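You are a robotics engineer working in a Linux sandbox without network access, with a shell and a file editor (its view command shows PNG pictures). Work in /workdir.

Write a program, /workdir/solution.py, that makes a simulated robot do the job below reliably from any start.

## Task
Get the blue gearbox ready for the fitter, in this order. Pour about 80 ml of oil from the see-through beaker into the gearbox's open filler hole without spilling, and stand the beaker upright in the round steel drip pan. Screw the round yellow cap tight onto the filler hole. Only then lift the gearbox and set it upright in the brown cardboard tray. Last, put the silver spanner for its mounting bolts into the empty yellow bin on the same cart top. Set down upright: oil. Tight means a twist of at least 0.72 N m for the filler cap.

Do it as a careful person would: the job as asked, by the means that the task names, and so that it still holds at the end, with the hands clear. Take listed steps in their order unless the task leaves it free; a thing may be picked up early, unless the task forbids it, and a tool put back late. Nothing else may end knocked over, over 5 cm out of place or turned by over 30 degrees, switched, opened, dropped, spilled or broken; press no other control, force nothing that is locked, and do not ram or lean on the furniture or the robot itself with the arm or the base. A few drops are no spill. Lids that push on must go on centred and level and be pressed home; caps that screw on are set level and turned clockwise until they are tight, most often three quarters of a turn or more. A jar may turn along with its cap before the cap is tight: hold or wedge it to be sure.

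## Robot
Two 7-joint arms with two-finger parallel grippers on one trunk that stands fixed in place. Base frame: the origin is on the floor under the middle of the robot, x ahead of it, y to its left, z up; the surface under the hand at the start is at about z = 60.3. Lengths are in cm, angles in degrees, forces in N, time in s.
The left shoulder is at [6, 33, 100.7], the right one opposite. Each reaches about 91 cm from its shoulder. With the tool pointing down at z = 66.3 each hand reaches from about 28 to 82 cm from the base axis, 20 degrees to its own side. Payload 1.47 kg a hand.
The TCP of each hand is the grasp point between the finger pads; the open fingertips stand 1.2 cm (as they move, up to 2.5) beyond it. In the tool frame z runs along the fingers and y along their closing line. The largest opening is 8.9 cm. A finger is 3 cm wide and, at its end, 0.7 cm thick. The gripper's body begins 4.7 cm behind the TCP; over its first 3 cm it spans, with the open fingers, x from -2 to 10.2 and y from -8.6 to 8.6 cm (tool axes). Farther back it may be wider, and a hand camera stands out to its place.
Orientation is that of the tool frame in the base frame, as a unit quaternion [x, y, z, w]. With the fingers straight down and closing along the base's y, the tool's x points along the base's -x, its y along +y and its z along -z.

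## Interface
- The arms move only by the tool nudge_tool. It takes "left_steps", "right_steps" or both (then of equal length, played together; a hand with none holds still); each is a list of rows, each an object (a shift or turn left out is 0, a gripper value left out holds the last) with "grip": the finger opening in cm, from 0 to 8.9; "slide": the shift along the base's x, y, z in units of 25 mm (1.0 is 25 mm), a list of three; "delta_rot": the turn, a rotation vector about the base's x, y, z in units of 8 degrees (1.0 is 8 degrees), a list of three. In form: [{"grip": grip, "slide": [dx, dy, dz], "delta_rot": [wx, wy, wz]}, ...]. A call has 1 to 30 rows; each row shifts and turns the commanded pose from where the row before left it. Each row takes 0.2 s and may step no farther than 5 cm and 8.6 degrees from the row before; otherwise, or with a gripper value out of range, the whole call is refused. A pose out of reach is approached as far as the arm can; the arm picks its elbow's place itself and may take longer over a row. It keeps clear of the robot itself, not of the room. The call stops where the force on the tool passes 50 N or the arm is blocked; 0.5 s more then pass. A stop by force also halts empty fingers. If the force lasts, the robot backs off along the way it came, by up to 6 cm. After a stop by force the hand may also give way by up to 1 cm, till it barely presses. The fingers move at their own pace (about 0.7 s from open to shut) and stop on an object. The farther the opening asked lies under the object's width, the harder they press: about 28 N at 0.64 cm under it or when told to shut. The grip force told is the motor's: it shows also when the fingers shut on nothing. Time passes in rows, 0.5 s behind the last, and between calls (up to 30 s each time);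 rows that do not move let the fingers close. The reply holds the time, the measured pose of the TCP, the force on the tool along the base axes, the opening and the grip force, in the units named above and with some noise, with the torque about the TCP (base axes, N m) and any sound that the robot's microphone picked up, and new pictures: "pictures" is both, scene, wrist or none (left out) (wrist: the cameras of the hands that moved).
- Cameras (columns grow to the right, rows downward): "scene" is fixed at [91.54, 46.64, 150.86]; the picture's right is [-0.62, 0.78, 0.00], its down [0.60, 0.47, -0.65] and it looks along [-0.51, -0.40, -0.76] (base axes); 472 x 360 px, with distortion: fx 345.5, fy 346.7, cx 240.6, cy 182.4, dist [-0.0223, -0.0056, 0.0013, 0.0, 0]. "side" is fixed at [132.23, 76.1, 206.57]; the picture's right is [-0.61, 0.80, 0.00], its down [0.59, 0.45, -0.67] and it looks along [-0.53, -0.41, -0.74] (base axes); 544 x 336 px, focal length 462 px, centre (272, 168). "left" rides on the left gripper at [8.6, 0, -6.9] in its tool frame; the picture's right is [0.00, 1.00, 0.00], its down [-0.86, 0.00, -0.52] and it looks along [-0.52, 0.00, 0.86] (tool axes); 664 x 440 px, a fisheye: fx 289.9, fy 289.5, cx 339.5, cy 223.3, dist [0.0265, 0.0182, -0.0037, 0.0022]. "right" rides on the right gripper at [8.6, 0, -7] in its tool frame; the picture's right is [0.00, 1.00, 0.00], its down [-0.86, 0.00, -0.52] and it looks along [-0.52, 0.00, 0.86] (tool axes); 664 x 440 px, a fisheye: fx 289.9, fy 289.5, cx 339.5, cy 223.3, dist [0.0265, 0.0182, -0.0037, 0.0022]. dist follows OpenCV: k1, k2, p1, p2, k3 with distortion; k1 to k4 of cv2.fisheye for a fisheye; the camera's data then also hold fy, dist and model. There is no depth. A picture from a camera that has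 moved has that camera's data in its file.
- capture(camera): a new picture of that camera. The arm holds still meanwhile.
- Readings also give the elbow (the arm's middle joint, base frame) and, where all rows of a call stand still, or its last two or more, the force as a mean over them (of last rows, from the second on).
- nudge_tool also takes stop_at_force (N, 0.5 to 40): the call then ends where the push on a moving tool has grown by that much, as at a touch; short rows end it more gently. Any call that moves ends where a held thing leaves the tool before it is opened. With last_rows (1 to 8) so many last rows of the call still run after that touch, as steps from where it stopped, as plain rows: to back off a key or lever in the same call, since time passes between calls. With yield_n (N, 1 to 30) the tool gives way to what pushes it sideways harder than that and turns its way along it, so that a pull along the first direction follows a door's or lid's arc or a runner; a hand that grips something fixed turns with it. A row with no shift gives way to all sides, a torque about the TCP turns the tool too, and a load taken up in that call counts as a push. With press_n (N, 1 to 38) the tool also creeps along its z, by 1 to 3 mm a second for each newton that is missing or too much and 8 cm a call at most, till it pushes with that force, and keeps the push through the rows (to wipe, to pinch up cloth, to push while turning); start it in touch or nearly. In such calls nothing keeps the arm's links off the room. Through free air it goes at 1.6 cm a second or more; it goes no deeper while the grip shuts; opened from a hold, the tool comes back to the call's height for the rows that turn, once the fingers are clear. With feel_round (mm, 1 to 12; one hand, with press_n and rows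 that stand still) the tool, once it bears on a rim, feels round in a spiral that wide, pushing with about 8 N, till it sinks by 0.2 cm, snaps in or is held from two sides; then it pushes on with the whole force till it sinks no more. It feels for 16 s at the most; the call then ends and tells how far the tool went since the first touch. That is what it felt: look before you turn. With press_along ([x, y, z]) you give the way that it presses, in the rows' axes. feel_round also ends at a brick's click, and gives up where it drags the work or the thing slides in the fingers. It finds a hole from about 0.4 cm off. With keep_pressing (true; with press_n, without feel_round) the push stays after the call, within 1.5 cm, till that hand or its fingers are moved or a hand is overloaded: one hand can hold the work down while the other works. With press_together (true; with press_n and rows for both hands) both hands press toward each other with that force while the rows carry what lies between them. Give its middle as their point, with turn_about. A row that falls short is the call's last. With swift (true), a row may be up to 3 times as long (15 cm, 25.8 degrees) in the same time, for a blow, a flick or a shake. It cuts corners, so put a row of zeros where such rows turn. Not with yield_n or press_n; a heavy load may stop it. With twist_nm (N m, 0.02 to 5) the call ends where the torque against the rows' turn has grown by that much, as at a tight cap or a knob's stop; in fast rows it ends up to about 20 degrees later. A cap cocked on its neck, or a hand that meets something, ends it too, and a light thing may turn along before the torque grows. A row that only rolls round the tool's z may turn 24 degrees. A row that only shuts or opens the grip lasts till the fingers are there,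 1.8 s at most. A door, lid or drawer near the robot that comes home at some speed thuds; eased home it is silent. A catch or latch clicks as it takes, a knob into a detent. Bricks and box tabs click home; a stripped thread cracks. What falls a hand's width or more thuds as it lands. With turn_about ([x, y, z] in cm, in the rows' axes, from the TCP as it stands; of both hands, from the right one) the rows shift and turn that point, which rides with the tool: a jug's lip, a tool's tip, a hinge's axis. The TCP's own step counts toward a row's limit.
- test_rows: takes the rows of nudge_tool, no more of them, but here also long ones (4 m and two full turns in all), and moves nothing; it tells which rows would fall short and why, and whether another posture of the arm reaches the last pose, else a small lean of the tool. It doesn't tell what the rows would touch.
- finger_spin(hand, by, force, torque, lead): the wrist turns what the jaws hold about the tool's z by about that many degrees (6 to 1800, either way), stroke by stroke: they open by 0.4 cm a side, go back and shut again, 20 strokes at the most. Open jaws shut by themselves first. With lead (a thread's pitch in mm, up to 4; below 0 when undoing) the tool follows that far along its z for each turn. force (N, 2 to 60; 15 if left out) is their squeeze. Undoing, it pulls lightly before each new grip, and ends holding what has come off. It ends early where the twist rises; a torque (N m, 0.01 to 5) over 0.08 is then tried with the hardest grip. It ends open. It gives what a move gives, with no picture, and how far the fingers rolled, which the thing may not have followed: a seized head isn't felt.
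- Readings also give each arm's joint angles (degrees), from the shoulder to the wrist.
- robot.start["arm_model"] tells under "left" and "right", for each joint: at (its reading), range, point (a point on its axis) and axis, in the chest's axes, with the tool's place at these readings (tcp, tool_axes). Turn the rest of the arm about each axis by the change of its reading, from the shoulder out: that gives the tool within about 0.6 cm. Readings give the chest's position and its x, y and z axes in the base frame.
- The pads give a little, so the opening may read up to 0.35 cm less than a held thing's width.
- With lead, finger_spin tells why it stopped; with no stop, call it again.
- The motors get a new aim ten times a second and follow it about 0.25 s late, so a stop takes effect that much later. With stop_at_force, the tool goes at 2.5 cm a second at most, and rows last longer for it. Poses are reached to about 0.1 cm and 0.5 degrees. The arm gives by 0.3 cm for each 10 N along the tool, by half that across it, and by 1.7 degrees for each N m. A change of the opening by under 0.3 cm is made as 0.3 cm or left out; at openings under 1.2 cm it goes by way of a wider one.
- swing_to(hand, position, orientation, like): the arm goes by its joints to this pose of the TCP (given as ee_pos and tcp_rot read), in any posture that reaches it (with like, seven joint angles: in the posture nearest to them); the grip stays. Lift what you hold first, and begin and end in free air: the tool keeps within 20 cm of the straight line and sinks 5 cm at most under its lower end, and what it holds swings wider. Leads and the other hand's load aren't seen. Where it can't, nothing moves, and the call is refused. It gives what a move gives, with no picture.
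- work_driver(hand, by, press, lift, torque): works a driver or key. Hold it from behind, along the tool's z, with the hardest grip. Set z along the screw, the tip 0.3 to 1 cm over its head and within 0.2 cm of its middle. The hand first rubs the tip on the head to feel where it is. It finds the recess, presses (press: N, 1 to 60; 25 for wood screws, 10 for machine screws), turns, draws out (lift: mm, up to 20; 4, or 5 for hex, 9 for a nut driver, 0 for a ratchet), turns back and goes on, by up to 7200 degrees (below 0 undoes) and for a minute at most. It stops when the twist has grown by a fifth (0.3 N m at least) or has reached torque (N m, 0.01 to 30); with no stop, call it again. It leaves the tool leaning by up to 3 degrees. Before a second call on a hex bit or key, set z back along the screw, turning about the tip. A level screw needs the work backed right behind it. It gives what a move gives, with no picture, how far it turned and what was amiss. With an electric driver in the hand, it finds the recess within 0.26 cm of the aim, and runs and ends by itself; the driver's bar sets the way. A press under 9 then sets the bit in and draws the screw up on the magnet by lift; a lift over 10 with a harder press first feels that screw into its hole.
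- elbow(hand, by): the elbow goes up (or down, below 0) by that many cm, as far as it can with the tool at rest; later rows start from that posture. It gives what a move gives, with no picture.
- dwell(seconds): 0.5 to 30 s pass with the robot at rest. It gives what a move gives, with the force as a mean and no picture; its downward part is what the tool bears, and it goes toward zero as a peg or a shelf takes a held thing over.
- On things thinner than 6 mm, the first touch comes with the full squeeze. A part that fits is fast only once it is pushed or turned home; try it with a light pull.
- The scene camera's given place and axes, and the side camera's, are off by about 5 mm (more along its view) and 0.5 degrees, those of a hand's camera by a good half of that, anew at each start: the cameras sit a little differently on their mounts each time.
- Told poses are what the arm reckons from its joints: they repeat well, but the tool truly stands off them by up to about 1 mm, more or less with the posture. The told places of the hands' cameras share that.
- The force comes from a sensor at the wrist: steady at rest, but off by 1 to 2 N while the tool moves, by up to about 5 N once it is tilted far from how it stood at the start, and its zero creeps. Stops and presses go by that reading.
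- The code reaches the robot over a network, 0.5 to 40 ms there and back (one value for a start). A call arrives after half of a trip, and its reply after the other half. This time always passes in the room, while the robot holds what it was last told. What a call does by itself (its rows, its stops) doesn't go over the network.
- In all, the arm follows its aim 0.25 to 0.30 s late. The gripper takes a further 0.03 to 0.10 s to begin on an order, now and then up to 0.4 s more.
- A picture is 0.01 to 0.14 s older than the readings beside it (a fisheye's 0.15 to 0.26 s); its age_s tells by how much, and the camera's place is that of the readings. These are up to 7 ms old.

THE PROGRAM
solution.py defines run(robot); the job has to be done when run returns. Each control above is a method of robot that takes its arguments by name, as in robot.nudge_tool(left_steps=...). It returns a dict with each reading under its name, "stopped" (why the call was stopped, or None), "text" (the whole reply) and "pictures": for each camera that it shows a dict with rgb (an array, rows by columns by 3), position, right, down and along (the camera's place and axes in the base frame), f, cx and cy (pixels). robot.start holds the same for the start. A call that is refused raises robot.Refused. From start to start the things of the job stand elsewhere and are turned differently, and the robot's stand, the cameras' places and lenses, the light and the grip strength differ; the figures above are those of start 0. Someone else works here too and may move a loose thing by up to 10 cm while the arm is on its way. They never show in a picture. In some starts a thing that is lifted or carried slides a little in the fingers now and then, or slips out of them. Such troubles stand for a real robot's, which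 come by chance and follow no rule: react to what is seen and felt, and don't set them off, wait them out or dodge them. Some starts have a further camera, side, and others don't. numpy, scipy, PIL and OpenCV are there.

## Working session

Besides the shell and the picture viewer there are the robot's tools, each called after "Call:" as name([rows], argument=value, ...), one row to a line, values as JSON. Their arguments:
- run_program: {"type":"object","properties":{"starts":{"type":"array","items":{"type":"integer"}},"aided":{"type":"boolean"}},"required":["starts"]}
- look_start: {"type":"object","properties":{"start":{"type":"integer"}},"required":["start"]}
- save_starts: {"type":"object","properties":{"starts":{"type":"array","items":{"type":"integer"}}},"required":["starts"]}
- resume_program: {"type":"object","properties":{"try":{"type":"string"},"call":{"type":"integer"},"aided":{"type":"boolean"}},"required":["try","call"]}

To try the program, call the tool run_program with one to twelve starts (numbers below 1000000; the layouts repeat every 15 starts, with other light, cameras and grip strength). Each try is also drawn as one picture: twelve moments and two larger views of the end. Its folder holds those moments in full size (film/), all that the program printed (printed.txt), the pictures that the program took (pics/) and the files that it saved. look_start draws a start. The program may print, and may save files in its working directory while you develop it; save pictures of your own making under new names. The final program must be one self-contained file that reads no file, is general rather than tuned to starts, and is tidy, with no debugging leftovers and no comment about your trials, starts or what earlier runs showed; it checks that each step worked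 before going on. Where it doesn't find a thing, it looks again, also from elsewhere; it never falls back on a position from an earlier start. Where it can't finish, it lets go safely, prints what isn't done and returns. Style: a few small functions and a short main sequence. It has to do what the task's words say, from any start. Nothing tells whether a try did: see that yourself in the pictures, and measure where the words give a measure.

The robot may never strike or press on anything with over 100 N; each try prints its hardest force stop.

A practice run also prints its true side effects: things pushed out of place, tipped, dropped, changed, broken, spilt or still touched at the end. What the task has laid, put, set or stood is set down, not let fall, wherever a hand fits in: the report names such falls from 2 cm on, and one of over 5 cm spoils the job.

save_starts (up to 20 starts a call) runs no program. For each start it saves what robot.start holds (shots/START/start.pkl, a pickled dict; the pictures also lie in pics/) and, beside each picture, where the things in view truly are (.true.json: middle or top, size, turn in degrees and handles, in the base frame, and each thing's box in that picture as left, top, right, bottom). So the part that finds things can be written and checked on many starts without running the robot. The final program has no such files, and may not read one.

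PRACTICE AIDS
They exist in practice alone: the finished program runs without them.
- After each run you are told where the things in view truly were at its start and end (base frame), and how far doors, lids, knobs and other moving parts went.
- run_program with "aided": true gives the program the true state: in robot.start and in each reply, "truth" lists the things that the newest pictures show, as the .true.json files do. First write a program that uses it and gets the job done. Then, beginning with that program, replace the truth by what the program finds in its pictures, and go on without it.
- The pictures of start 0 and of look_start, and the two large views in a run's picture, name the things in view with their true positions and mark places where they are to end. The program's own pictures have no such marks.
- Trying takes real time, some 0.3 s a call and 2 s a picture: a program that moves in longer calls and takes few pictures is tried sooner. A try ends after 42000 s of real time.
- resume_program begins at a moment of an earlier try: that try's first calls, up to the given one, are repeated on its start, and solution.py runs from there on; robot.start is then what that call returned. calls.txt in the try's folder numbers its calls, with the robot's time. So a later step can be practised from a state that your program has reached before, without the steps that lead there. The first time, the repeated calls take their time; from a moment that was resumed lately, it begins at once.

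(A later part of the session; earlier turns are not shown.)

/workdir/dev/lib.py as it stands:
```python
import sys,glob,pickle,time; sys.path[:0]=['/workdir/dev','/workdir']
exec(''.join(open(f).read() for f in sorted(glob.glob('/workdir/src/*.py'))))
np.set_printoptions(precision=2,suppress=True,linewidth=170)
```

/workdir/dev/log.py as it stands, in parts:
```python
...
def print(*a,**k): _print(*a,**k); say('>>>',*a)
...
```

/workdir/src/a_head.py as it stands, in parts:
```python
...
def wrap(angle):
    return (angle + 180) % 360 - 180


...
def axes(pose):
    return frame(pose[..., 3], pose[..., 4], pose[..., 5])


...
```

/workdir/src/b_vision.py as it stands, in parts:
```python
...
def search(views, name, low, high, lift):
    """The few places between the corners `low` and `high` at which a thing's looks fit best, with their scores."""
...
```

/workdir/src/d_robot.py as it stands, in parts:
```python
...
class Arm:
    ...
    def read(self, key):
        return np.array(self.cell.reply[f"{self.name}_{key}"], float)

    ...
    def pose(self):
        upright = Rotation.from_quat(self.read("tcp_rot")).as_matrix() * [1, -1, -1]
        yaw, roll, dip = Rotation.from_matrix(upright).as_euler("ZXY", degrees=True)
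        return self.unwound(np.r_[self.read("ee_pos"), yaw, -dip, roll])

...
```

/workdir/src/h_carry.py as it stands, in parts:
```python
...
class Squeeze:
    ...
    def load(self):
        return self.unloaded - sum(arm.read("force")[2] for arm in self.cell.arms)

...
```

```bash
cd /workdir && for d in runs/018_start{0,2,3,7,12}; do echo == $d; grep -n -E "press|haul|land" $d/log.txt | grep -v "stops so far: [0-9]$" | sed 's/trial.pack_gearbox.carry_gearbox.//; s/ w8.[0-9]* g[0-9.]*//g; s/ T\[[^]]*\]//g' | cut -c1-250; done
```

```text
== runs/018_start0
202:#243 t415 r5 __init__/press  | L10 [36.8 -3.2 67.1 -88.2 44.4 -0.6] F[-6.4 24.1 9.3] q[55 37 -15 131 120 44 -157] | R10 [37.2 -13.1 67.1 92.3 44.4 -0.1] F[0.6 -23.8 3.7] q[45 35 -29 143 101 59 -168]
203:#244 t417 r4 haul/move  | L9 [36.7 -2.9 68.2 -87.7 42.6 -0.6] F[-0.8 23.2 -18.0] q[56 34 -15 132 118 40 -154] | R9 [37.2 -12.7 69.3 92.5 44.0 0.2] F[2.3 -23.3 -3.3] q[46 30 -30 144 98 56 -164]
204:#245 t419 r3 haul/move  | L8 [36.7 -3.2 74.7 -87.5 42.6 -0.6] F[-1.3 26.1 -16.0] q[57 22 -15 136 110 35 -145] | R8 [37.2 -13.1 74.6 92.0 44.1 0.3] F[2.7 -26.3 -5.3] q[48 17 -33 149 89 52 -156]
205:#246 t422 r4 haul/move  | L10 [47.6 -0.7 74.6 -87.6 43.0 -0.5] F[-1.6 24.0 -15.7] q[48 32 -19 123 94 44 -137] | R10 [48.0 -10.6 74.5 92.1 43.9 0.2] F[2.8 -24.4 -5.6] q[43 31 -30 128 85 57 -146]
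206:#247 t424 r4 haul/move  | L9 [58.1 2.1 74.4 -87.3 43.0 -0.5] F[-1.4 24.2 -15.8] q[39 43 -22 104 84 52 -129] | R9 [58.6 -7.8 74.6 92.0 43.8 0.3] F[2.7 -23.9 -5.5] q[37 44 -28 104 81 62 -135]
207:#248 t427 r4 haul/move  | L10 [68.7 4.9 74.3 -87.1 43.0 -0.6] F[-0.1 25.8 -16.2] q[29 58 -22 78 77 60 -119] | R10 [69.2 -5.0 74.4 92.2 43.5 0.4] F[1.8 -25.7 -5.1] q[28 62 -26 72 77 67 -120]
210:#253 t430 r1 haul/move  | L1 [68.6 4.8 73.6 -87.1 43.0 -0.6] F[-0.2 25.3 -16.5] q[29 59 -22 78 77 60 -120] | R1 [69.1 -5.0 73.7 92.2 43.5 0.4] F[1.6 -25.5 -4.6] q[28 62 -25 72 77 66 -121]
211:#254 t431 r2 haul/move  | L3 [68.4 5.0 71.0 -87.1 42.8 -0.6] F[-0.3 25.9 -15.9] q[28 62 -21 76 78 59 -121] | R3 [68.9 -4.8 71.0 92.2 43.5 0.4] F[1.6 -25.5 -5.6] q[28 65 -24 70 78 65 -122]
212:#255 t432 r2 land/haul/move  | L3 [68.5 4.8 68.7 -87.1 42.8 -0.6] F[0.3 25.3 -16.1] q[27 65 -20 74 79 58 -122] | R3 [69.0 -5.0 68.7 92.2 43.5 0.3] F[0.9 -24.9 -5.5] q[26 68 -23 68 78 64 -123]
213:#256 t434 r3 land/move  | L7 [68.7 4.8 67.8 -87.2 43.3 -0.4] F[-3.6 26.5 -6.7] q[26 66 -19 73 79 58 -123] | R7 [69.2 -5.0 67.6 92.1 43.7 0.0] F[-1.1 -27.2 1.2] q[26 70 -22 67 79 64 -124]
214:#257 t435 r3 land/move  | L4 [68.7 4.8 67.8 -87.3 43.9 -0.4] F[-4.0 26.2 0.6] q[26 66 -19 73 79 58 -123] | R4 [69.2 -5.0 67.6 92.1 44.1 0.1] F[0.4 -26.7 6.9] q[26 70 -22 66 79 64 -124]
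215:#258 t438 r5 land/press  | L10 [68.5 5.0 68.4 -87.4 44.7 -0.2] F[3.3 4.6 -2.7] q[25 65 -18 74 80 58 -124] | R10 [68.9 -5.0 67.4 92.4 45.0 -0.4] F[4.8 -2.2 1.9] q[25 70 -21 67 79 63 -125]
== runs/018_start2
187:#227 t392 r5 __init__/press  | L10 [45.5 -3.2 67.0 -63.4 44.3 0.0] F[-12.4 25.2 11.1] q[51 41 -11 121 140 32 -155] | R10 [47.4 -12.6 67.2 84.6 44.0 -0.4] F[1.6 -21.3 3.2] q[25 38 -12 128 96 48 -158]
188:#228 t395 r4 haul/move  | L9 [45.5 -3.2 68.4 -62.6 42.7 -0.1] F[-7.8 23.1 -8.8] q[51 38 -10 122 139 28 -153] | R9 [47.2 -12.6 68.9 83.3 42.9 0.3] F[7.5 -22.1 -13.3] q[26 34 -12 130 95 46 -154]
189:#229 t396 r3 haul/move  | L7 [45.6 -3.3 74.4 -62.6 42.7 0.2] F[-7.5 22.8 -10.2] q[51 29 -9 125 132 22 -146] | R7 [47.4 -12.6 74.7 83.3 43.3 0.7] F[7.8 -23.0 -11.4] q[26 24 -14 134 87 45 -145]
190:#230 t399 r4 haul/move  | L8 [54.2 -3.7 74.6 -62.6 42.9 0.1] F[-8.6 21.0 -10.3] q[44 37 -9 112 114 23 -131] | R8 [56.0 -13.0 74.7 83.1 43.3 0.6] F[8.6 -20.8 -11.3] q[23 34 -14 117 80 50 -137]
191:#231 t401 r4 haul/move  | L8 [62.8 -4.1 74.4 -62.8 43.0 0.0] F[-10.0 21.9 -9.6] q[40 47 -11 96 97 26 -116] | R8 [64.5 -13.4 74.6 82.8 43.0 0.4] F[10.1 -21.5 -11.9] q[19 46 -15 97 74 54 -128]
192:#232 t403 r4 haul/move  | L8 [71.4 -4.4 74.3 -63.0 43.0 -0.1] F[-12.8 22.6 -9.7] q[36 60 -15 75 83 32 -99] | R8 [73.1 -13.7 74.5 82.7 42.9 0.5] F[12.6 -22.1 -11.7] q[15 60 -15 71 68 60 -117]
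195:#237 t406 r1 haul/move  | L1 [71.2 -4.5 73.5 -63.0 43.0 -0.1] F[-12.1 22.4 -9.8] q[36 61 -14 75 84 32 -100] | R1 [72.9 -13.8 73.6 82.7 42.9 0.5] F[12.3 -22.4 -11.8] q[14 61 -15 72 68 60 -118]
196:#238 t407 r2 haul/move  | L3 [71.1 -4.5 71.1 -62.8 43.0 0.0] F[-12.4 22.4 -9.5] q[35 64 -13 73 86 31 -102] | R3 [72.8 -13.8 71.3 82.6 42.9 0.5] F[12.6 -21.2 -12.0] q[14 64 -14 70 69 59 -119]
197:#239 t408 r2 land/haul/move  | L3 [71.1 -4.4 68.4 -62.9 42.9 -0.2] F[-11.5 22.6 -9.1] q[34 68 -12 70 87 30 -104] | R3 [72.8 -13.8 68.6 82.8 42.9 0.4] F[11.9 -21.8 -12.5] q[13 67 -13 68 70 58 -120]
198:#240 t410 r4 land/move  | L7 [71.3 -4.3 67.6 -62.6 43.2 -0.7] F[-11.4 25.2 -6.2] q[34 69 -11 68 87 30 -104] | R7 [73.1 -13.6 68.2 83.1 43.5 -0.6] F[8.2 -21.7 0.6] q[13 68 -12 66 70 57 -121]
199:#241 t412 r3 land/move  | L5 [71.3 -4.3 67.6 -62.6 43.7 -0.7] F[-13.0 29.0 0.4] q[34 69 -11 68 88 30 -105] | R5 [73.2 -13.6 68.1 83.2 44.3 -1.5] F[2.3 -23.5 12.8] q[12 68 -11 67 71 57 -123]
200:#242 t414 r5 land/press  | L10 [71.1 -4.3 68.7 -62.6 44.5 -0.1] F[1.3 6.2 -3.0] q[33 67 -10 71 89 29 -107] | R10 [73.0 -13.6 66.9 84.6 44.7 -0.9] F[4.4 -4.3 3.4] q[11 71 -11 64 70 58 -123]
== runs/018_start3
165:#204 t361 r4 __init__/press  | L10 [36.3 7.6 67.2 -89.2 44.0 0.0] F[-2.8 23.7 5.8] q[51 34 -25 142 112 53 -165] | R10 [36.4 -2.4 67.1 90.9 44.6 0.4] F[-4.0 -24.6 7.2] q[52 35 -19 137 114 50 -161]
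166:#205 t363 r4 haul/move  | L9 [36.3 7.6 68.8 -88.8 42.8 -0.5] F[0.0 24.3 -12.5] q[52 30 -25 144 109 50 -161] | R9 [36.4 -2.4 68.8 90.3 43.5 0.9] F[-0.4 -24.6 -8.8] q[53 31 -19 139 111 47 -158]
167:#206 t365 r3 haul/move  | L7 [36.3 7.6 74.6 -88.8 43.0 -0.5] F[0.2 23.9 -12.0] q[54 16 -27 148 100 44 -152] | R7 [36.5 -2.3 74.6 90.3 43.7 0.9] F[-0.3 -24.4 -9.1] q[54 19 -20 143 103 42 -149]
168:#207 t367 r3 haul/move  | L8 [45.1 6.9 74.6 -88.7 43.1 -0.4] F[0.7 22.4 -12.1] q[48 27 -28 133 92 50 -145] | R8 [45.3 -3.1 74.6 90.2 43.9 0.9] F[-0.7 -22.8 -8.8] q[48 28 -23 129 92 48 -142]
169:#208 t370 r3 haul/move  | L8 [53.7 6.0 74.6 -88.7 43.1 -0.4] F[-0.2 22.8 -12.3] q[42 37 -27 116 86 55 -137] | R8 [53.8 -3.9 74.7 90.1 43.9 0.7] F[-0.4 -23.3 -8.7] q[41 38 -24 114 86 54 -135]
170:#209 t372 r3 haul/move  | L8 [62.2 5.3 74.5 -88.6 43.0 -0.4] F[-0.4 23.6 -12.0] q[36 49 -26 96 82 59 -128] | R8 [62.3 -4.6 74.5 90.0 43.8 0.8] F[0.5 -23.9 -9.4] q[34 49 -24 94 80 60 -128]
173:#214 t375 r2 haul/move  | L2 [62.0 5.3 73.7 -88.6 43.0 -0.4] F[0.1 24.1 -12.2] q[36 49 -26 96 83 59 -129] | R2 [62.2 -4.7 73.6 90.0 43.7 0.7] F[0.0 -24.1 -8.7] q[34 50 -24 94 81 59 -128]
174:#215 t376 r2 haul/move  | L3 [62.0 5.3 71.2 -88.6 43.0 -0.4] F[-0.4 23.6 -11.7] q[35 53 -25 94 84 58 -131] | R3 [62.2 -4.6 71.1 89.9 43.6 0.8] F[0.2 -24.3 -9.4] q[33 53 -22 92 82 58 -130]
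175:#216 t377 r2 land/haul/move  | L3 [61.9 5.3 68.7 -88.6 43.0 -0.4] F[-0.1 23.1 -11.7] q[34 56 -23 93 86 57 -132] | R3 [62.0 -4.6 68.6 90.0 43.6 0.8] F[-0.5 -23.6 -8.9] q[32 56 -21 91 84 57 -132]
176:#217 t379 r3 land/move  | L7 [62.2 5.4 68.1 -88.5 43.5 1.3] F[-5.8 25.4 1.7] q[33 57 -22 92 87 56 -135] | R7 [62.4 -4.6 68.0 89.9 44.2 -1.0] F[-3.4 -25.6 2.7] q[31 57 -20 91 85 56 -135]
177:#218 t382 r4 land/press  | L10 [62.0 5.4 68.3 -89.0 44.5 0.1] F[1.4 2.8 -2.0] q[32 56 -22 92 86 58 -135] | R10 [62.1 -4.6 67.9 90.4 45.0 0.1] F[1.6 -3.5 -1.7] q[31 57 -20 90 85 57 -134]
== runs/018_start7
205:#244 t458 r6 __init__/press  | L10 [42.4 -0.7 67.0 -73.6 44.4 0.5] F[-3.5 23.0 8.3] q[78 47 -40 132 133 54 -144] | R10 [43.4 -10.1 67.1 85.9 44.3 0.0] F[-2.0 -26.2 5.8] q[138 -61 -124 139 41 -4 -133]
206:#245 t460 r5 haul/move  | L9 [42.3 -0.7 68.9 -73.3 43.5 0.2] F[1.2 24.2 -5.3] q[80 43 -41 133 130 51 -142] | R9 [43.2 -10.1 68.7 85.4 43.4 0.9] F[1.7 -24.4 -14.9] q[138 -57 -123 140 43 -2 -130]
207:#246 t462 r4 haul/move  | L7 [42.3 -0.8 74.6 -73.2 43.8 -0.1] F[-0.2 24.9 -3.5] q[82 32 -45 136 122 45 -137] | R7 [43.3 -10.3 74.7 85.2 43.5 0.7] F[2.3 -24.9 -16.4] q[132 -45 -115 145 44 4 -123]
208:#247 t465 r5 haul/move  | L9 [52.7 -2.6 74.4 -73.3 43.7 -0.1] F[-0.8 24.0 -5.3] q[71 44 -43 117 112 50 -126] | R9 [53.6 -12.0 74.6 85.0 43.6 0.7] F[3.3 -24.5 -14.8] q[144 -45 -130 126 34 18 -114]
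209:#248 t467 r5 haul/move  | L9 [62.9 -4.1 74.3 -73.5 43.8 -0.1] F[-2.8 23.7 -5.6] q[59 57 -42 94 105 54 -115] | R9 [63.8 -13.5 74.4 84.9 43.4 0.7] F[5.1 -23.9 -14.6] q[153 -54 -139 102 23 31 -105]
210:#249 t470 r5 haul/move  | L9 [73.2 -5.7 74.3 -73.7 43.7 -0.3] F[-5.4 24.7 -4.9] q[44 74 -41 61 98 56 -99] | R9 [74.1 -15.1 74.5 84.7 43.1 0.6] F[8.0 -24.9 -14.8] q[162 -68 -144 69 14 47 -96]
213:#254 t473 r2 haul/move  | L2 [73.4 -6.7 73.5 -73.7 43.8 -0.2] F[-6.1 23.6 -4.6] q[44 76 -41 57 98 56 -98] | R2 [74.2 -16.1 73.7 84.6 43.2 0.6] F[8.5 -23.8 -14.9] q[162 -69 -144 68 13 47 -97]
214:#255 t474 r2 haul/move  | L3 [73.4 -6.6 71.0 -73.7 43.8 -0.2] F[-5.5 23.6 -5.5] q[42 79 -39 54 98 54 -98] | R3 [74.3 -16.1 71.2 84.6 43.2 0.6] F[8.1 -24.0 -14.4] q[162 -73 -144 66 12 46 -98]
215:#256 t475 r2 land/haul/move  | L3 [73.4 -6.6 68.6 -73.6 43.7 -0.2] F[-5.6 22.8 -5.7] q[41 82 -38 51 99 53 -99] | R3 [74.3 -16.0 68.7 84.6 43.2 0.6] F[7.9 -23.4 -14.5] q[163 -76 -144 64 11 46 -99]
216:#257 t477 r4 land/move  | L7 [73.6 -6.7 67.4 -73.7 44.0 0.5] F[-4.3 23.2 -1.1] q[40 84 -37 49 100 51 -99] | R7 [74.4 -16.1 67.6 84.7 43.5 -0.2] F[4.6 -24.8 -7.3] q[163 -78 -143 62 10 45 -100]
217:#258 t478 r3 land/move  | L3 [73.6 -6.7 67.4 -73.4 44.4 0.6] F[-1.4 22.3 1.8] q[40 84 -37 49 100 51 -100] | R3 [74.5 -16.1 67.6 84.7 43.9 -0.3] F[3.4 -24.8 -1.8] q[162 -78 -143 62 10 45 -100]
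218:#259 t481 r5 land/press  | L10 [73.0 -6.3 67.9 -73.9 45.0 0.2] F[5.6 3.5 -0.4] q[41 81 -36 54 100 52 -103] | R10 [74.1 -15.9 67.6 86.1 44.7 0.0] F[2.8 -3.5 0.6] q[162 -79 -142 61 10 47 -101]
== runs/018_start12
206:#246 t454 r6 __init__/press  | L10 [46.9 -6.9 67.1 -61.7 44.6 0.5] F[-7.5 23.8 8.7] q[61 46 -18 115 142 31 -147] | R10 [47.9 -15.8 67.2 73.6 44.6 -0.2] F[-3.6 -23.6 4.8] q[130 -64 -122 136 49 -8 -138]
207:#247 t457 r4 haul/move  | L9 [47.0 -6.9 68.6 -61.2 43.4 0.3] F[-3.0 25.0 -6.8] q[61 43 -18 115 139 28 -144] | R9 [47.9 -15.8 68.7 72.8 43.4 0.3] F[3.1 -22.8 -15.5] q[130 -60 -120 138 51 -7 -135]
208:#248 t459 r3 haul/move  | L7 [46.8 -7.1 74.7 -61.3 43.5 0.1] F[-4.0 25.1 -6.3] q[61 33 -17 119 132 22 -138] | R7 [47.7 -15.9 74.8 72.5 43.6 0.3] F[4.1 -22.7 -16.1] q[126 -46 -114 143 53 1 -127]
209:#249 t461 r4 haul/move  | L9 [57.1 -7.1 74.5 -61.3 43.6 0.2] F[-5.1 24.1 -6.2] q[52 44 -17 103 112 25 -122] | R9 [58.0 -16.0 74.6 72.3 43.7 0.3] F[4.8 -22.4 -15.4] q[142 -46 -131 123 42 13 -115]
210:#250 t464 r4 haul/move  | L9 [67.1 -7.0 74.4 -61.4 43.6 0.2] F[-6.2 24.3 -7.8] q[45 56 -19 83 95 30 -104] | R9 [68.0 -15.9 74.6 72.2 43.6 0.4] F[6.1 -22.4 -14.9] q[155 -54 -142 100 31 24 -102]
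211:#251 t466 r4 haul/move  | L9 [77.2 -7.0 74.4 -61.6 43.5 -0.2] F[-8.9 25.3 -6.3] q[36 76 -24 48 80 39 -82] | R9 [78.0 -15.8 74.6 72.1 43.3 0.1] F[8.8 -23.3 -15.6] q[166 -68 -148 66 20 39 -91]
214:#256 t469 r2 haul/move  | L2 [77.4 -6.7 73.5 -61.6 43.6 -0.1] F[-8.3 23.8 -6.9] q[36 78 -24 47 80 39 -82] | R2 [78.2 -15.6 73.7 72.2 43.4 0.2] F[8.0 -22.0 -14.5] q[166 -70 -148 65 20 38 -91]
215:#257 t470 r2 haul/move  | L3 [77.2 -6.8 70.9 -61.5 43.4 -0.3] F[-6.6 24.6 -6.8] q[34 82 -23 43 80 38 -82] | R3 [78.1 -15.6 71.1 72.2 43.3 0.1] F[7.3 -22.6 -14.9] q[167 -74 -148 63 19 38 -92]
216:#258 t472 r2 land/haul/move  | L3 [77.3 -6.7 68.4 -61.4 43.4 -0.5] F[-7.1 24.3 -5.6] q[33 87 -23 37 79 38 -81] | R3 [78.2 -15.6 68.7 72.2 43.3 -0.0] F[7.6 -21.9 -16.6] q[167 -77 -147 60 18 37 -93]
217:#259 t473 r4 land/move  | L7 [77.5 -6.9 67.6 -61.5 43.7 0.5] F[-5.8 23.0 -5.8] q[32 90 -23 32 78 37 -80] | R7 [78.4 -15.7 67.8 72.2 43.8 -0.2] F[5.2 -22.7 -9.4] q[167 -79 -147 58 17 37 -94]
218:#260 t475 r2 land/move  | L3 [77.6 -6.8 67.6 -61.4 44.0 0.6] F[-2.7 22.6 -5.0] q[32 91 -23 32 78 36 -80] | R3 [78.4 -15.7 67.7 72.2 44.2 -0.4] F[2.4 -25.2 -1.5] q[167 -80 -146 58 17 37 -94]
219:#261 t476 r2 land/move  | L3 [77.6 -6.8 67.6 -61.2 44.4 0.6] F[-2.0 23.6 -0.4] q[32 90 -22 33 79 36 -81] | R3 [78.4 -15.6 67.7 72.3 44.6 -0.6] F[6.8 -23.8 2.8] q[167 -80 -146 58 17 37 -94]
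220:#262 t478 r5 land/press  | L10 [76.9 -6.3 68.4 -61.6 44.8 -0.0] F[2.5 6.4 -3.9] q[33 84 -19 43 82 35 -87] | R10 [78.2 -15.4 67.2 73.4 45.3 -0.8] F[3.0 -4.8 4.4] q[166 -81 -144 58 16 37 -96]
```

```bash
cd /workdir && cat dev/t_sq.py | head -50; python3 - <<'E'
import pickle
s=pickle.load(open('shots/0/start.pkl','rb'))
print(s['arm_model'])
E
for d in runs/017_start2 runs/017_start8 runs/016_start2 runs/016_start8; do echo == $d; grep -n -E "press|haul|land|move|NOTE stop" $d/log.txt | grep -v "stops so far: [0-9]$" | sed 's/trial.//; s/ w8.[0-9]* g[0-9.]*//g; s/ T\[[^]]*\]//g' | cut -c1-230 | grep -B2 -A0 blocked; done
```

```text
exec(open('/workdir/dev/lib.py').read())
T=pickle.load(open('/workdir/dev/truths.pkl','rb'))
class R: start={'chest position':[0,0,100.7]}
np.set_printoptions(precision=1)
for n in (5,6,12,2,10):
    t=T[n]; c=Cell(R); c.places={k:np.array(v) for k,v in t.items()}; c.places['bin'][2]+=90
    c.places['beaker']=c.places['pan']; c.places['capped gearbox']=c.places.pop('gearbox'); del c.places['cap']
    print(n,c.places['tray'],c.places['bin'])
    for yaw in c.places['tray'][2]+np.array([-12,-8,0,8,12,168,172,180,188,192]):
        g,cost=plan_goal(c,yaw); sides=squeeze_costs(c,g)[0]; i,j=np.unravel_index(cost.argmin(),cost.shape)
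        o=[]
        for a,s in zip(c.arms,(sides[i],sides[j])):
            p=beside(squeezing(s,STAND_OFF),g); o+=[s,wrap(p[3]),a.spare_reach(p),c.room(carried(hand_shape(OPEN),p),skip=['capped gearbox'],within='tray')]
        print('  ',g,'%.1f %.1f'%(cost.min(),tray_room(c,g)),np.array(o))
# which sides are clear of boss and shafts
s=np.arange(0,360,2); print(dict(zip(s.tolist(),np.round(clearance(carried(hand_shape(OPEN),squeezing(s)),FEET_AND_BOSS+SHAFTS),1).tolist())))
{'left': {'at': [80.0, -22.18, -59.24, 122.46, -20.17, 70.45, -150.23], 'range': [[-175.0, 175.0], [-116.0, 118.0], [-175.0, 175.0], [-3.0, 181.0], [-175.0, 175.0], [-95.0, 178.0], [-175.0, 175.0]], 'point': [[6.0, 33.0, 0.0], [6.0, 33.0, 0.0], [4.08, 43.89, 27.13], [8.96, 42.23, 28.15], [40.43, 27.34, 23.56], [40.43, 27.34, 23.56], [47.03, 23.57, 13.86]], 'axis': [[0.0, 0.0, -1.0], [0.9848, 0.1736, 0.0], [0.0655, -0.3717, -0.926], [0.3655, 0.8725, -0.3244], [-0.8186, 0.4672, 0.3342], [0.4958, 0.8684, 0.0006], [-0.0007, -0.0003, 1.0]], 'slides': [False, False, False, False, False, False, False], 'tcp': [47.04, 23.58, -1.12], 'tool_axes': [[-1.0, -0.0007, -0.0007], [-0.0007, 1.0, 0.0003], [0.0007, 0.0003, -1.0]]}, 'right': {'at': [26.82, -1.91, 4.44, 117.53, 0.09, 64.42, -148.95], 'range': [[-175.0, 175.0], [-116.0, 118.0], [-175.0, 175.0], [-3.0, 181.0], [-175.0, 175.0], [-95.0, 178.0], [-175.0, 175.0]], 'point': [[6.0, -33.0, 0.0], [6.0, -33.0, 0.0], [5.13, -33.44, 29.28], [9.61, -30.72, 29.46], [38.89, -12.97, 21.63], [38.89, -12.97, 21.63], [45.39, -9.05, 11.92]], 'axis': [[0.0, 0.0, 1.0], [-0.4512, 0.8924, 0.0], [-0.0297, -0.015, 0.9994], [-0.5189, 0.8548, -0.0026], [0.7713, 0.4669, -0.4326], [-0.5183, 0.8552, -0.0012], [-0.0001, -0.0015, -1.0]], 'slides': [False, False, False, False, False, False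, False], 'tcp': [45.38, -9.07, -3.06], 'tool_axes': [[-1.0, -0.0029, 0.0002], [-0.0029, 1.0, -0.0015], [-0.0001, -0.0015, -1.0]]}}
== runs/017_start2
99:#145 t186 r6 haul/move  | L9 [64.4 -6.3 74.4 -67.2 42.9 0.1] F[-13.4 29.1 -8.7] q[48 53 -23 89 97 36 -110] | R9 [66.0 -15.5 74.6 88.7 42.8 0.7] F[13.7 -28.5 -13.4] q[12 49 -11 90 64 59 -127]
102:#148 t190 r7 haul/move  | L9 [74.1 -5.7 74.0 -67.5 42.9 -0.9] F[0.1 0.6 0.3] q[38 70 -25 60 84 44 -93] | R9 [75.8 -15.0 74.2 88.0 41.9 0.6] F[2.3 -3.3 -0.3] q[8 70 -10 52 57 67 -111]
103:   NOTE stopped in row 9 (right hand): the arm was blocked (hand on something outside); the commanded pose is now the measured one | stops so far: 1 stopped in row 9 (right hand): the arm was blocked (hand on something outside
== runs/017_start8
== runs/016_start2
== runs/016_start8
```

```bash
cd /workdir && cat > dev/t_tau.py <<'E'
import pickle,re,glob,numpy as np
from scipy.spatial.transform import Rotation as Ro
np.set_printoptions(precision=1,suppress=True,linewidth=200)
M=pickle.load(open('/workdir/shots/0/start.pkl','rb'))['arm_model']
def fk(hand,q):
    m=M[hand]; P=np.array(m['point'],float); A=np.array(m['axis'],float); A/=np.linalg.norm(A,axis=1,keepdims=True); t=np.array(m['tcp']); R=np.array(m['tool_axes']).T
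    for i in range(7):
        r=Ro.from_rotvec(A[i]*np.radians(q[i]-m['at'][i])).as_matrix()
        P[i+1:]=(P[i+1:]-P[i])@r.T+P[i]; A[i+1:]=A[i+1:]@r.T; t=(t-P[i])@r.T+P[i]; R=r@R
    return P,A,t,R
def tau(hand,q,F,T):
    P,A,t,R=fk(hand,q); return (A*(np.cross((t-P)/100,F)+T)).sum(1)
def grav(hand,q):
    P,A,t,R=fk(hand,q)
    pts=[((P[1]+P[3])/2,3.4,3),((P[3]+P[4])/2,2.6,4),(P[5],1.3,6),((P[6]+t)/2,1.3,7)]
    return np.array([sum(A[i]@np.cross((p-P[i])/100,[0,0,-9.81*m]) for p,m,k in pts if i<k) for i in range(7)])
if __name__=='__main__':
  pat=re.compile(r'([LR])\d+ \[([^\]]*)\] F\[([^\]]*)\] T\[([^\]]*)\] w\S+ g\S+ q\[([^\]]*)\]')
  rows=[]
  for f in sorted(glob.glob('/workdir/runs/01[5678]_*/log.txt')):
    L=open(f).read().split('\n'); prev={}
    for i,l in enumerate(L):
        if not re.search(r'/move |/press ',l): continue
        bl=re.search(r'\((\w+) hand\): the arm was blocked',L[i+1])
        for h,p,F,T,q in pat.findall(l):
            hand={'L':'left','R':'right'}[h]; p,F,T,q=(np.array(x.split(),float) for x in (p,F,T,q))
            b=bool(bl) and bl.group(1)==hand
            if bl and hand in prev: F,T=prev[hand]
            prev[hand]=(F,T)
            t=tau(hand,q,F,T); rows.append((f.split('/')[3],hand,b,bool(bl),p,F,t,t+grav(hand,q),q))
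  ok=np.array([abs(r[6]) for r in rows if not r[3]]); okg=np.array([abs(r[7]) for r in rows if not r[3]])
  print('max ok',ok.max(0),okg.max(0))
  for r in rows:
    if r[3]: print(r[0],r[1],r[2],r[4],r[5],r[6],r[7],r[8])
  for j in range(7):
    print('joint',j+1)
    for r in sorted([r for r in rows if not r[3]],key=lambda r:-abs(r[6][j]))[:4]: print('  ',r[0],r[1],r[4],r[5],r[6],r[7])
E
python3 dev/t_tau.py
```

```text
max ok [19.3 17.1 19.3 20.1  4.8  9.7  0.8] [19.3 46.3 28.4 29.1  5.7 10.5  0.8]
015_start1 left True [ 63.4  -0.6  74.8 -78.3  42.6  -0.3] [  1.5  33.  -16.8] [-18.9  16.  -17.6  14.4  -3.4  -6.4  -0.2] [-18.9  44.6 -14.8  26.1  -3.9  -6.4  -0.2] [  35.   48.  -14.   94.   83.   43. -118.]
015_start1 right False [63.4 -9.4 74.8 76.3 43.3 -0.4] [ -1.  -32.   -4.5] [-17.6   7.4 -17.2   8.6  -2.6  -6.4  -0.3] [-17.6  33.8 -12.9  19.4  -3.2  -6.6  -0.3] [  32.   44.  -22.  103.   87.   50. -128.]
015_start10 left True [ 59.  -16.4  73.9 -62.7  42.1  -2.3] [-10.7  29.6  -9.3] [-9.8 14.9 -5.4 17.1 -0.8 -2.3  0.1] [-9.8 45.  -0.6 29.1 -0.9 -1.9  0.1] [ 57.  56. -18.  84.  96.  24. -97.]
015_start10 right False [ 60.7 -25.2  74.8  84.8  43.1  -0.8] [  8.7 -29.4 -12.3] [-16.6   6.9 -16.8   2.2  -2.   -8.4  -0.2] [-16.6  31.6 -11.4  12.2  -2.7  -8.8  -0.2] [  19.   43.  -30.  106.   75.   67. -141.]
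017_start2 left False [ 74.1  -5.7  74.  -67.5  42.9  -0.9] [-13.4  29.1  -8.7] [-13.8  14.4  -7.6  15.1  -4.   -0.9  -0.6] [-13.8  47.4  -2.2  27.8  -4.5  -0.3  -0.6] [ 38.  70. -25.  60.  84.  44. -93.]
017_start2 right True [ 75.8 -15.   74.2  88.   41.9   0.6] [ 13.7 -28.5 -13.4] [-22.4   7.5 -16.3   4.6  -4.7  -6.5   0.3] [-22.4  41.1 -15.3  18.2  -5.7  -6.3   0.3] [   8.   70.  -10.   52.   57.   67. -111.]
018_start10 left True [ 68.6 -21.   71.  -63.1  41.6  -2. ] [-9.8 22.  -9.6] [-8.  14.8 -1.1 12.7 -1.5  2.1  0.1] [-8.  49.2  3.9 25.4 -1.8  3.3  0.1] [ 49.  85. -29.  39.  79.  34. -66.]
018_start10 right False [ 71.  -27.1  75.6  86.7  45.2  -0.6] [  8.7 -21.7 -11.9] [-14.9   6.  -12.8   2.9  -2.7  -6.2  -0. ] [-14.9  37.   -9.2  15.1  -3.7  -6.5  -0. ] [   5.   58.  -20.   73.   67.   74. -129.]
018_start10 left True [ 68.6 -21.6  74.2 -63.4  43.2  -2.4] [-3.2 23.3 -8.1] [-12.9  10.5  -8.5   4.5   0.5   2.2   0.6] [-12.9  44.6 -14.3  17.4   0.7   4.    0.6] [ 27.  79.  27.  49.   4.  18. -42.]
018_start10 right False [ 68.4 -29.5  74.8  62.8  43.4  -0.1] [  1.9 -23.4 -12.9] [-15.    7.7 -15.2   4.1  -1.4  -6.6   0.2] [-15.   35.3 -13.4  15.5  -2.   -6.8   0.2] [   2.   44.  -11.   99.   75.   49. -126.]
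018_start5 left False [ 72.4   8.1  74.6 -60.3  43.2  -0.3] [-6.2 24.6 -5. ] [-14.8   8.2 -11.7  10.1  -1.7  -4.2   0.1] [-14.8  37.8  -6.5  22.1  -2.2  -4.    0.1] [  31.   54.  -22.   86.   90.   41. -110.]
018_start5 right True [73.6 -0.5 74.6 75.4 43.1  0.5] [  6.2 -22.3 -17.3] [-17.5  14.2 -13.8  10.4  -2.9  -4.6   0.3] [-17.5  47.1 -12.2  23.9  -3.5  -4.3   0.3] [  24.   63.   -9.   66.   69.   45. -103.]
018_start6 left True [ 67.4   0.5  74.3 -56.7  42.2   0.1] [ -4.6  26.  -18.1] [-14.5  17.6 -12.4  15.9  -0.6  -5.2   0.2] [-14.5  46.8 -10.4  28.   -0.6  -4.9   0.2] [  33.   49.   -8.   92.   92.   23. -110.]
018_start6 right False [68.3 -8.3 74.8 74.5 43.5  0.8] [  3.5 -25.8  -4.1] [-17.2   4.6 -16.    4.6  -1.4  -5.5   0.4] [-17.2  33.9 -14.2  16.7  -1.9  -5.5   0.4] [  21.   49.  -10.   90.   77.   46. -118.]
joint 1
   017_start2 right [ 66.  -15.5  74.6  88.7  42.8   0.7] [ 13.7 -28.5 -13.4] [-19.3   6.8 -19.3   2.2  -2.7  -7.9   0.3] [-19.3  35.7 -17.6  13.8  -3.5  -8.1   0.3]
   018_start12 right [ 78.4 -15.7  67.7  72.2  44.2  -0.4] [  2.4 -25.2  -1.5] [-18.9   1.2 -11.7  -7.   -1.2  -3.8   0.5] [-18.9 -30.6 -20.3   3.5  -1.6  -3.2   0.5]
   017_start2 right [ 76.  -14.9  74.4  90.5  43.2   1.1] [ 15.3 -22.2 -14.2] [-18.8   7.6 -12.2   5.6  -4.   -6.3   0.7] [-18.8  41.5 -10.3  19.   -5.2  -6.2   0.7]
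   018_start12 right [ 78.  -15.8  74.6  72.1  43.3   0.1] [  8.8 -23.3 -15.6] [-18.8  -6.9 -17.2  -2.6  -2.4  -4.3   0.4] [-18.8 -38.3 -25.5   9.   -2.8  -3.6   0.4]
joint 2
   018_start6 left [ 58.2  -3.   74.2 -57.1  42.2   0. ] [ -4.6  26.  -18.1] [-11.8  17.1 -11.3  16.5   0.1  -6.7   0.2] [-11.8  43.8 -10.3  27.6   0.2  -6.8   0.2]
   015_start1 left [ 53.9  -0.1  74.4 -78.   42.1  -0.6] [  1.5  33.  -16.8] [-16.1  15.3 -16.5  14.7  -2.2  -7.7  -0.2] [-16.1  39.8 -14.3  25.   -2.5  -8.   -0.2]
   018_start0 left [ 36.7  -2.9  68.2 -87.7  42.6  -0.6] [ -0.8  23.2 -18. ] [-6.8 15.  -7.3 14.2 -1.5 -6.9 -0.2] [-6.8 35.5 -5.2 21.3 -1.7 -7.5 -0.2]
   018_start6 left [ 49.2  -5.9  74.2 -57.3  42.2  -0. ] [ -4.   24.2 -16. ] [-8.9 14.9 -8.6 15.9  0.3 -7.1  0.3] [-8.9 39.2 -7.5 26.2  0.4 -7.6  0.3]
joint 3
   017_start2 right [ 66.  -15.5  74.6  88.7  42.8   0.7] [ 13.7 -28.5 -13.4] [-19.3   6.8 -19.3   2.2  -2.7  -7.9   0.3] [-19.3  35.7 -17.6  13.8  -3.5  -8.1   0.3]
   017_start2 right [ 56.2 -15.9  74.6  89.   43.2   0.7] [ 11.5 -28.8 -13.3] [-16.3   6.6 -18.3   1.7  -1.9  -8.1   0.2] [-16.3  30.8 -16.9  11.7  -2.4  -8.5   0.2]
   018_start7 right [ 63.8 -13.5  74.4  84.9  43.4   0.7] [  5.1 -23.9 -14.6] [-14.9  -2.2 -18.1  -2.5  -1.5  -3.9   0.1] [-14.9 -26.3 -28.4   6.4  -1.7  -3.7   0.1]
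   018_start12 right [ 68.  -15.9  74.6  72.2  43.6   0.4] [  6.1 -22.4 -14.9] [-15.1  -3.4 -17.9  -2.2  -0.6  -4.7   0.2] [-15.1 -28.6 -27.6   7.2  -0.6  -4.4   0.2]
joint 4
   015_start10 left [ 39.   -7.7  74.3 -62.3  42.1  -1. ] [ -8.7  31.8 -11. ] [-6.8 14.  -4.6 20.1 -0.3 -8.   0.3] [-6.8 34.3 -1.4 29.1 -0.2 -8.4  0.3]
   017_start2 left [ 34.6  -7.1  74.4 -66.7  42.6  -0.3] [-7.8 31.5 -8.1] [-5.5 12.3 -4.2 18.9 -0.4 -7.9  0.1] [-5.5 31.3 -1.8 27.5 -0.4 -8.5  0.1]
   015_start10 left [ 38.8  -7.6  68.3 -62.4  42.5  -1.6] [-9.3 30.8 -6.6] [-6.  13.3 -3.2 18.8 -0.6 -7.2  0.4] [-6.  34.9  1.  26.4 -0.7 -7.8  0.4]
   017_start2 left [ 34.5  -6.8  68.6 -66.7  42.9  -0.6] [-8.  31.7 -4. ] [-5.5 12.1 -3.9 18.3 -0.6 -7.5  0.1] [-5.5 32.3 -0.6 25.2 -0.7 -8.1  0.1]
joint 5
   018_start0 left [ 68.7   4.9  74.3 -87.1  43.   -0.6] [ -0.1  25.8 -16.2] [-15.8  14.5 -12.9  12.   -4.8  -4.3  -0.3] [-15.8  45.1  -8.3  24.   -5.7  -4.3  -0.3]
   018_start0 left [ 68.6   4.8  73.6 -87.1  43.   -0.6] [ -0.2  25.3 -16.5] [-15.4  14.7 -12.7  12.   -4.8  -4.3  -0.2] [-15.4  45.3  -8.1  23.8  -5.6  -4.4  -0.2]
   018_start0 left [ 68.4   5.   71.  -87.1  42.8  -0.6] [ -0.3  25.9 -15.9] [-15.9  14.6 -13.   12.   -4.6  -4.5  -0.2] [-15.9  45.5  -8.6  23.7  -5.4  -4.6  -0.2]
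   018_start0 left [ 68.5   4.8  68.7 -87.1  42.8  -0.6] [  0.3  25.3 -16.1] [-15.7  14.7 -12.9  11.8  -4.3  -4.7  -0.2] [-15.7  45.8  -8.7  23.4  -5.1  -4.8  -0.2]
joint 6
   017_start2 right [ 36.4 -16.1  69.1  89.4  43.   -0.1] [  8.1 -30.6 -18.3] [-10.5   6.8 -14.4   2.1   0.1  -9.7  -0.2] [-10.5  23.3 -13.9   7.   -0.  -10.5  -0.2]
   015_start10 right [ 40.6 -16.6  69.   85.2  43.2  -0.6] [  7.4 -30.6 -15.1] [-11.6   9.4 -14.3   3.7  -0.   -9.4  -0.4] [-11.6  26.4 -11.4   9.2  -0.3 -10.1  -0.4]
   017_start2 right [ 36.4 -16.3  74.8  89.4  43.6   0.1] [  8.3 -30.9 -14.3] [-10.5   5.5 -12.2   1.8  -0.7  -9.1  -0.1] [-10.5  19.8 -12.    8.6  -0.9  -9.8  -0.1]
   015_start10 right [ 40.7 -16.7  74.8  85.3  43.7  -0. ] [  7.  -31.7 -10.6] [-11.9   7.6 -13.5   2.6  -0.7  -8.8  -0.2] [-11.9  22.5 -11.5   9.8  -1.   -9.5  -0.2]
joint 7
   018_start2 right [ 72.8 -13.8  71.3  82.6  42.9   0.5] [ 12.6 -21.2 -12. ] [-17.1   6.7 -14.2   3.9  -1.9  -6.5   0.8] [-17.1  38.6 -11.7  16.2  -2.7  -6.6   0.8]
   018_start2 right [ 73.1 -13.7  74.5  82.7  42.9   0.5] [ 12.6 -22.1 -11.7] [-18.    7.  -14.8   4.2  -2.2  -6.6   0.7] [-18.   38.8 -12.1  17.   -3.1  -6.5   0.7]
   018_start2 right [ 72.9 -13.8  73.6  82.7  42.9   0.5] [ 12.3 -22.4 -11.8] [-17.7   6.8 -14.9   4.   -2.1  -6.6   0.7] [-17.7  38.4 -12.1  16.4  -3.   -6.6   0.7]
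   017_start2 right [ 76.  -14.9  74.4  90.5  43.2   1.1] [ 15.3 -22.2 -14.2] [-18.8   7.6 -12.2   5.6  -4.   -6.3   0.7] [-18.8  41.5 -10.3  19.   -5.2  -6.2   0.7]
```

```bash
cd /workdir && cat dev/lib.py; cat dev/t_plan.py; cat > dev/ik.py <<'E'
exec(open('/workdir/dev/lib.py').read())
exec(open('/workdir/dev/t_tau.py').read().split("if __name__")[0])
CH=np.array([0,0,100.7])
def step_ik(hand,q,pose,n=6,W=np.ones(7)):
    q=np.array(q,float); Rt=axes(pose)
    for _ in range(n):
        P,A,t,R=fk(hand,q)
        e=np.r_[(pose[:3]-CH-t)/100,Ro.from_matrix(Rt@R.T).as_rotvec()]
        if np.linalg.norm(e)<1e-4: break
        J=np.r_[np.cross(A,(t-P)/100).T,A.T]*W
        d=W*(J.T@np.linalg.solve(J@J.T+1e-5*np.eye(6),e))
        q+=np.degrees(d)*min(1,0.3/np.abs(d).max())
    return q
def run_path(hand,q,poses):
    out=[]
    for p in poses: q=step_ik(hand,q,p); out.append(q)
    return np.array(out)
E
cat > dev/t_ik.py <<'E'
exec(open('/workdir/dev/ik.py').read())
pat=re.compile(r'([LR])\d+ \[([^\]]*)\] F\[([^\]]*)\] T\[([^\]]*)\] w\S+ g\S+ q\[([^\]]*)\]')
for st in (12,5,7,0):
    rows={'left':[],'right':[]}
    for l in open(f'/workdir/runs/018_start{st}/log.txt'):
        if re.search(r'haul/move |__init__/press ',l):
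            for h,p,F,T,q in pat.findall(l): rows[{'L':'left','R':'right'}[h]].append((np.array(p.split(),float),np.array(q.split(),float)))
    for hand,r in rows.items():
        q=r[0][1]
        for (a,_),(b,qb) in zip(r,r[1:6]): q=run_path(hand,q,np.linspace(a,b,8))[-1]
        print(st,hand,r[0][1],'->',q,qb)
E
python3 dev/t_ik.py
```

```text
import sys,glob,pickle,time; sys.path[:0]=['/workdir/dev','/workdir']
exec(''.join(open(f).read() for f in sorted(glob.glob('/workdir/src/*.py'))))
np.set_printoptions(precision=2,suppress=True,linewidth=170)
exec(open('/workdir/dev/lib.py').read())
T=pickle.load(open('/workdir/dev/truths.pkl','rb'))
class R: start={'chest position':[0,0,100.7]}
Arm.grip=lambda s,w:None
_c=cheapest; last=[]
def cheapest(c,w): last.append(round(float(c.min()),1)); return _c(c,w)
np.set_printoptions(precision=0)
for n,t in T.items():
    c=Cell(R); c.places={k:np.array(v) for k,v in t.items()}; c.places['bin'][2]+=90
    for k in ('cap','beaker','pan'): c.places[k][2]=0
    out=[]; t0=time.time(); last.clear()
    def tr(f):
        try: return f()
        except Failed as e: return str(e)
    if 'oil' in sys.argv:
        out+=[tr(lambda:plan_beaker_grasp(c)[c.left][3]),tr(lambda:plan_pour(c)[c.left][3]),tr(lambda:plan_beaker_grasp(c,'pan')[c.left][3])]
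    c.places['beaker']=c.places['pan']
    if 'cap' in sys.argv: out+=[tr(lambda:plan_from_above(c,'cap',62.6)[c.right][3]),tr(lambda:plan_from_above(c,'gearbox',73.6,STROKE)[c.right][3])]
    c.places['capped gearbox']=c.places.pop('gearbox'); del c.places['cap']
    if 'cap' in sys.argv: out+=[tr(lambda:{a.name:beside(p,c.places['capped gearbox'])[3:] for a,p in plan_tightening(c).items()})]
    if 'carry' in sys.argv:
        out+=[c.places['capped gearbox'],c.places['tray']]
        for i in range(3):
            r=tr(lambda:plan_slide(c)); out.append(r)
            if r is None or isinstance(r,str): break
            c.places['capped gearbox']=at(r,max(r[2],c.places['capped gearbox'][2]-STROKE))
        g=plan_goal(c,c.places['capped gearbox'][2])[0]
        r=tr(lambda:plan_squeeze(c))
        out+=['goal',g,'%.1f'%tray_room(c,g)]+([r] if isinstance(r,str) else [np.array([wrap(p[3]+180),wrap(p[3]+g[2]),a.spare_reach(beside(p,g)),a.spare_reach(cruising(beside(p,c.places['capped gearbox'])))]) for a,p in r.items()])
        c.places['capped gearbox']=g
    else: c.places['capped gearbox']=c.places['tray']
    if 'spanner' in sys.argv: out+=[tr(lambda:plan_spanner(c))]
    print(n,round(time.time()-t0,1),last,*[str(o).replace('array','') for o in out])
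12 left [  61.   46.  -18.  115.  142.   31. -147.] -> [ 36.4  76.9 -25.3  47.7  80.5  39.7 -81.8] [ 36.  76. -24.  48.  80.  39. -82.]
12 right [ 130.  -64. -122.  136.   49.   -8. -138.] -> [ 169.2  -66.8 -153.4   66.1   27.4   39.9  -94.3] [ 166.  -68. -148.   66.   20.   39.  -91.]
5 left [  44.   37.  -20.  133.  131.   43. -157.] -> [  32.9   54.9  -24.    85.8   91.8   42.5 -110.5] [  31.   54.  -22.   86.   90.   41. -110.]
5 right [  31.   42.   -1.  118.  112.   34. -153.] -> [  24.9   63.1  -10.9   66.7   70.6   46.3 -103.4] [  24.   63.   -9.   66.   69.   45. -103.]
7 left [  78.   47.  -40.  132.  133.   54. -144.] -> [ 45.8  75.3 -45.4  60.5 101.6  58.8 -98.4] [ 44.  74. -41.  61.  98.  56. -99.]
7 right [ 138.  -61. -124.  139.   41.   -4. -133.] -> [ 165.6  -66.2 -149.5   68.4   20.9   48.  -100.1] [ 162.  -68. -144.   69.   14.   47.  -96.]
0 left [  55.   37.  -15.  131.  120.   44. -157.] -> [  30.7   58.9  -25.8   77.6   79.4   62.4 -119.3] [  29.   58.  -22.   78.   77.   60. -119.]
0 right [  45.   35.  -29.  143.  101.   59. -168.] -> [  30.9   63.2  -30.3   71.4   80.5   69.6 -120.6] [  28.   62.  -26.   72.   77.   67. -120.]
```

```bash
cd /workdir && cat > dev/t_share.py <<'E'
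exec(open('/workdir/dev/lib.py').read())
import re
pat=re.compile(r'([LR])\d+ \[([^\]]*)\] F\[([^\]]*)\] T\[([^\]]*)\] w\S+ g\S+ q\[([^\]]*)\]')
for f in sorted(glob.glob('/workdir/runs/01[5678]_*/log.txt')):
    L=open(f).read().split('\n'); k=None
    for l in L:
        if 'PLAN_SQUEEZE' in l: g=[np.array(x.split(','),float) for x in re.findall(r'array\(\[([^\]]*)\]',l)]; k=0
        if k is not None and '/press ' in l and k==0: z0=[float(x[1].split()[2]) for x in pat.findall(l)]
        if k is not None and 'haul/move' in l:
            k+=1
            if k in (2,4):
                r=[[np.array(y.split(),float) for y in x[1:]] for x in pat.findall(l)]
                u=g[1][:2]-g[0][:2]; u/=np.linalg.norm(u)
                print(f.split('/')[3],k,'sides',[round(wrap(p[3]+180)) for p in g],'u',u,'N %.0f'%np.hypot(*r[0][1][:2]),'Fz',r[0][1][2],r[1][1][2],'R-L %.1f'%(r[0][1][2]-r[1][1][2]),'dz %.1f %.1f'%(z0[0]-z0[1],r[0][0][2]-r[1][0][2]),r[0][0][4:],r[1][0][4:])
E
python3 dev/t_share.py
```

```text
015_start1 2 sides [9, 166] u [-1.    0.04] N 34 Fz -16.3 -5.5 R-L -10.8 dz -0.1 -0.4 [42.1 -1. ] [43.4 -0.3]
015_start1 4 sides [9, 166] u [-1.    0.04] N 1 Fz 3.4 1.1 R-L 2.3 dz -0.1 0.0 [42.6 -0.3] [43.3 -0.4]
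015_start10 2 sides [112, -98] u [ 0.12 -0.99] N 33 Fz -11.0 -10.6 R-L -0.4 dz -0.2 -0.5 [42.1 -1. ] [43.7 -0. ]
015_start10 4 sides [112, -98] u [ 0.12 -0.99] N 8 Fz 0.0 2.0 R-L -2.0 dz -0.2 -0.9 [42.1 -2.3] [43.1 -0.8]
017_start2 2 sides [-167, -6] u [1.   0.06] N 18 Fz -8.6 -13.9 R-L 5.3 dz -0.2 -0.3 [43.4  0. ] [44.  1.]
017_start2 4 sides [-167, -6] u [1.   0.06] N 18 Fz -8.5 -13.5 R-L 5.0 dz -0.2 -0.2 [43.5 -0.2] [43.8  1.1]
017_start2 2 sides [-167, -6] u [1.   0.06] N 25 Fz -7.9 -14.3 R-L 6.4 dz -0.1 -0.2 [42.5  0. ] [43.9  0.5]
017_start2 4 sides [-167, -6] u [1.   0.06] N 23 Fz -8.9 -13.7 R-L 4.8 dz -0.1 0.0 [42.9 -0.1] [43.6  0.6]
017_start2 2 sides [-167, -9] u [1.   0.03] N 32 Fz -8.1 -14.3 R-L 6.2 dz -0.1 -0.4 [42.6 -0.3] [43.6  0.1]
017_start2 4 sides [-167, -9] u [1.   0.03] N 31 Fz -8.7 -13.3 R-L 4.6 dz -0.1 -0.1 [42.9  0.2] [43.2  0.7]
018_start0 2 sides [3, -176] u [-1.   -0.06] N 26 Fz -16.0 -5.3 R-L -10.7 dz 0.0 0.1 [42.6 -0.6] [44.1  0.3]
018_start0 4 sides [3, -176] u [-1.   -0.06] N 24 Fz -15.8 -5.5 R-L -10.3 dz 0.0 -0.2 [43.  -0.5] [43.8  0.3]
018_start10 2 sides [112, -98] u [ 0.12 -0.99] N 24 Fz -9.8 -11.4 R-L 1.6 dz -0.1 -0.3 [42.3 -1. ] [43.7  0.2]
018_start10 4 sides [112, -98] u [ 0.12 -0.99] N 24 Fz -9.6 -11.9 R-L 2.3 dz -0.1 -0.5 [42.7 -1.4] [43.7 -0.2]
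018_start10 2 sides [106, -125] u [-0.17 -0.99] N 1 Fz 2.1 0.1 R-L 2.0 dz 0.1 -0.6 [43.2 -2.4] [43.4 -0.1]
018_start12 2 sides [-146, -9] u [0.98 0.22] N 25 Fz -6.3 -16.1 R-L 9.8 dz -0.1 -0.1 [43.5  0.1] [43.6  0.3]
018_start12 4 sides [-146, -9] u [0.98 0.22] N 25 Fz -7.8 -14.9 R-L 7.1 dz -0.1 -0.2 [43.6  0.2] [43.6  0.4]
018_start2 2 sides [-146, 3] u [0.95 0.32] N 24 Fz -10.2 -11.4 R-L 1.2 dz -0.2 -0.3 [42.7  0.2] [43.3  0.7]
018_start2 4 sides [-146, 3] u [0.95 0.32] N 24 Fz -9.6 -11.9 R-L 2.3 dz -0.2 -0.2 [43.  0.] [43.   0.4]
018_start3 2 sides [88, -92] u [-0.03 -1.  ] N 24 Fz -12.0 -9.1 R-L -2.9 dz 0.1 0.0 [43.  -0.5] [43.7  0.9]
018_start3 4 sides [88, -92] u [-0.03 -1.  ] N 23 Fz -12.3 -8.7 R-L -3.6 dz 0.1 -0.1 [43.1 -0.4] [43.9  0.7]
018_start5 2 sides [-143, -3] u [0.96 0.29] N 25 Fz -6.0 -16.6 R-L 10.6 dz 0.1 0.4 [43.4 -0.3] [43.1  0.8]
018_start5 4 sides [-143, -3] u [0.96 0.29] N 25 Fz -5.0 -17.3 R-L 12.3 dz 0.1 0.2 [43.5 -0.3] [43.   0.5]
018_start5 2 sides [-122, 9] u [0.83 0.55] N 25 Fz -7.8 -14.6 R-L 6.8 dz -0.1 -0.1 [43.1  0.3] [43.1  0.4]
018_start5 4 sides [-122, 9] u [0.83 0.55] N 26 Fz -7.3 -14.6 R-L 7.3 dz -0.1 -0.1 [43.2  0.4] [43.   0.3]
018_start6 2 sides [109, -116] u [-0.06 -1.  ] N 25 Fz -16.0 -6.8 R-L -9.2 dz 0.0 -0.6 [42.2 -0. ] [43.8  0.7]
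018_start6 4 sides [109, -116] u [-0.06 -1.  ] N 4 Fz -0.2 -0.6 R-L 0.4 dz 0.0 -0.5 [42.2  0.1] [43.5  0.8]
018_start7 2 sides [-170, -9] u [1.   0.01] N 25 Fz -3.5 -16.4 R-L 12.9 dz -0.1 -0.1 [43.8 -0.1] [43.5  0.7]
018_start7 4 sides [-170, -9] u [1.   0.01] N 24 Fz -5.6 -14.6 R-L 9.0 dz -0.1 -0.1 [43.8 -0.1] [43.4  0.7]
```

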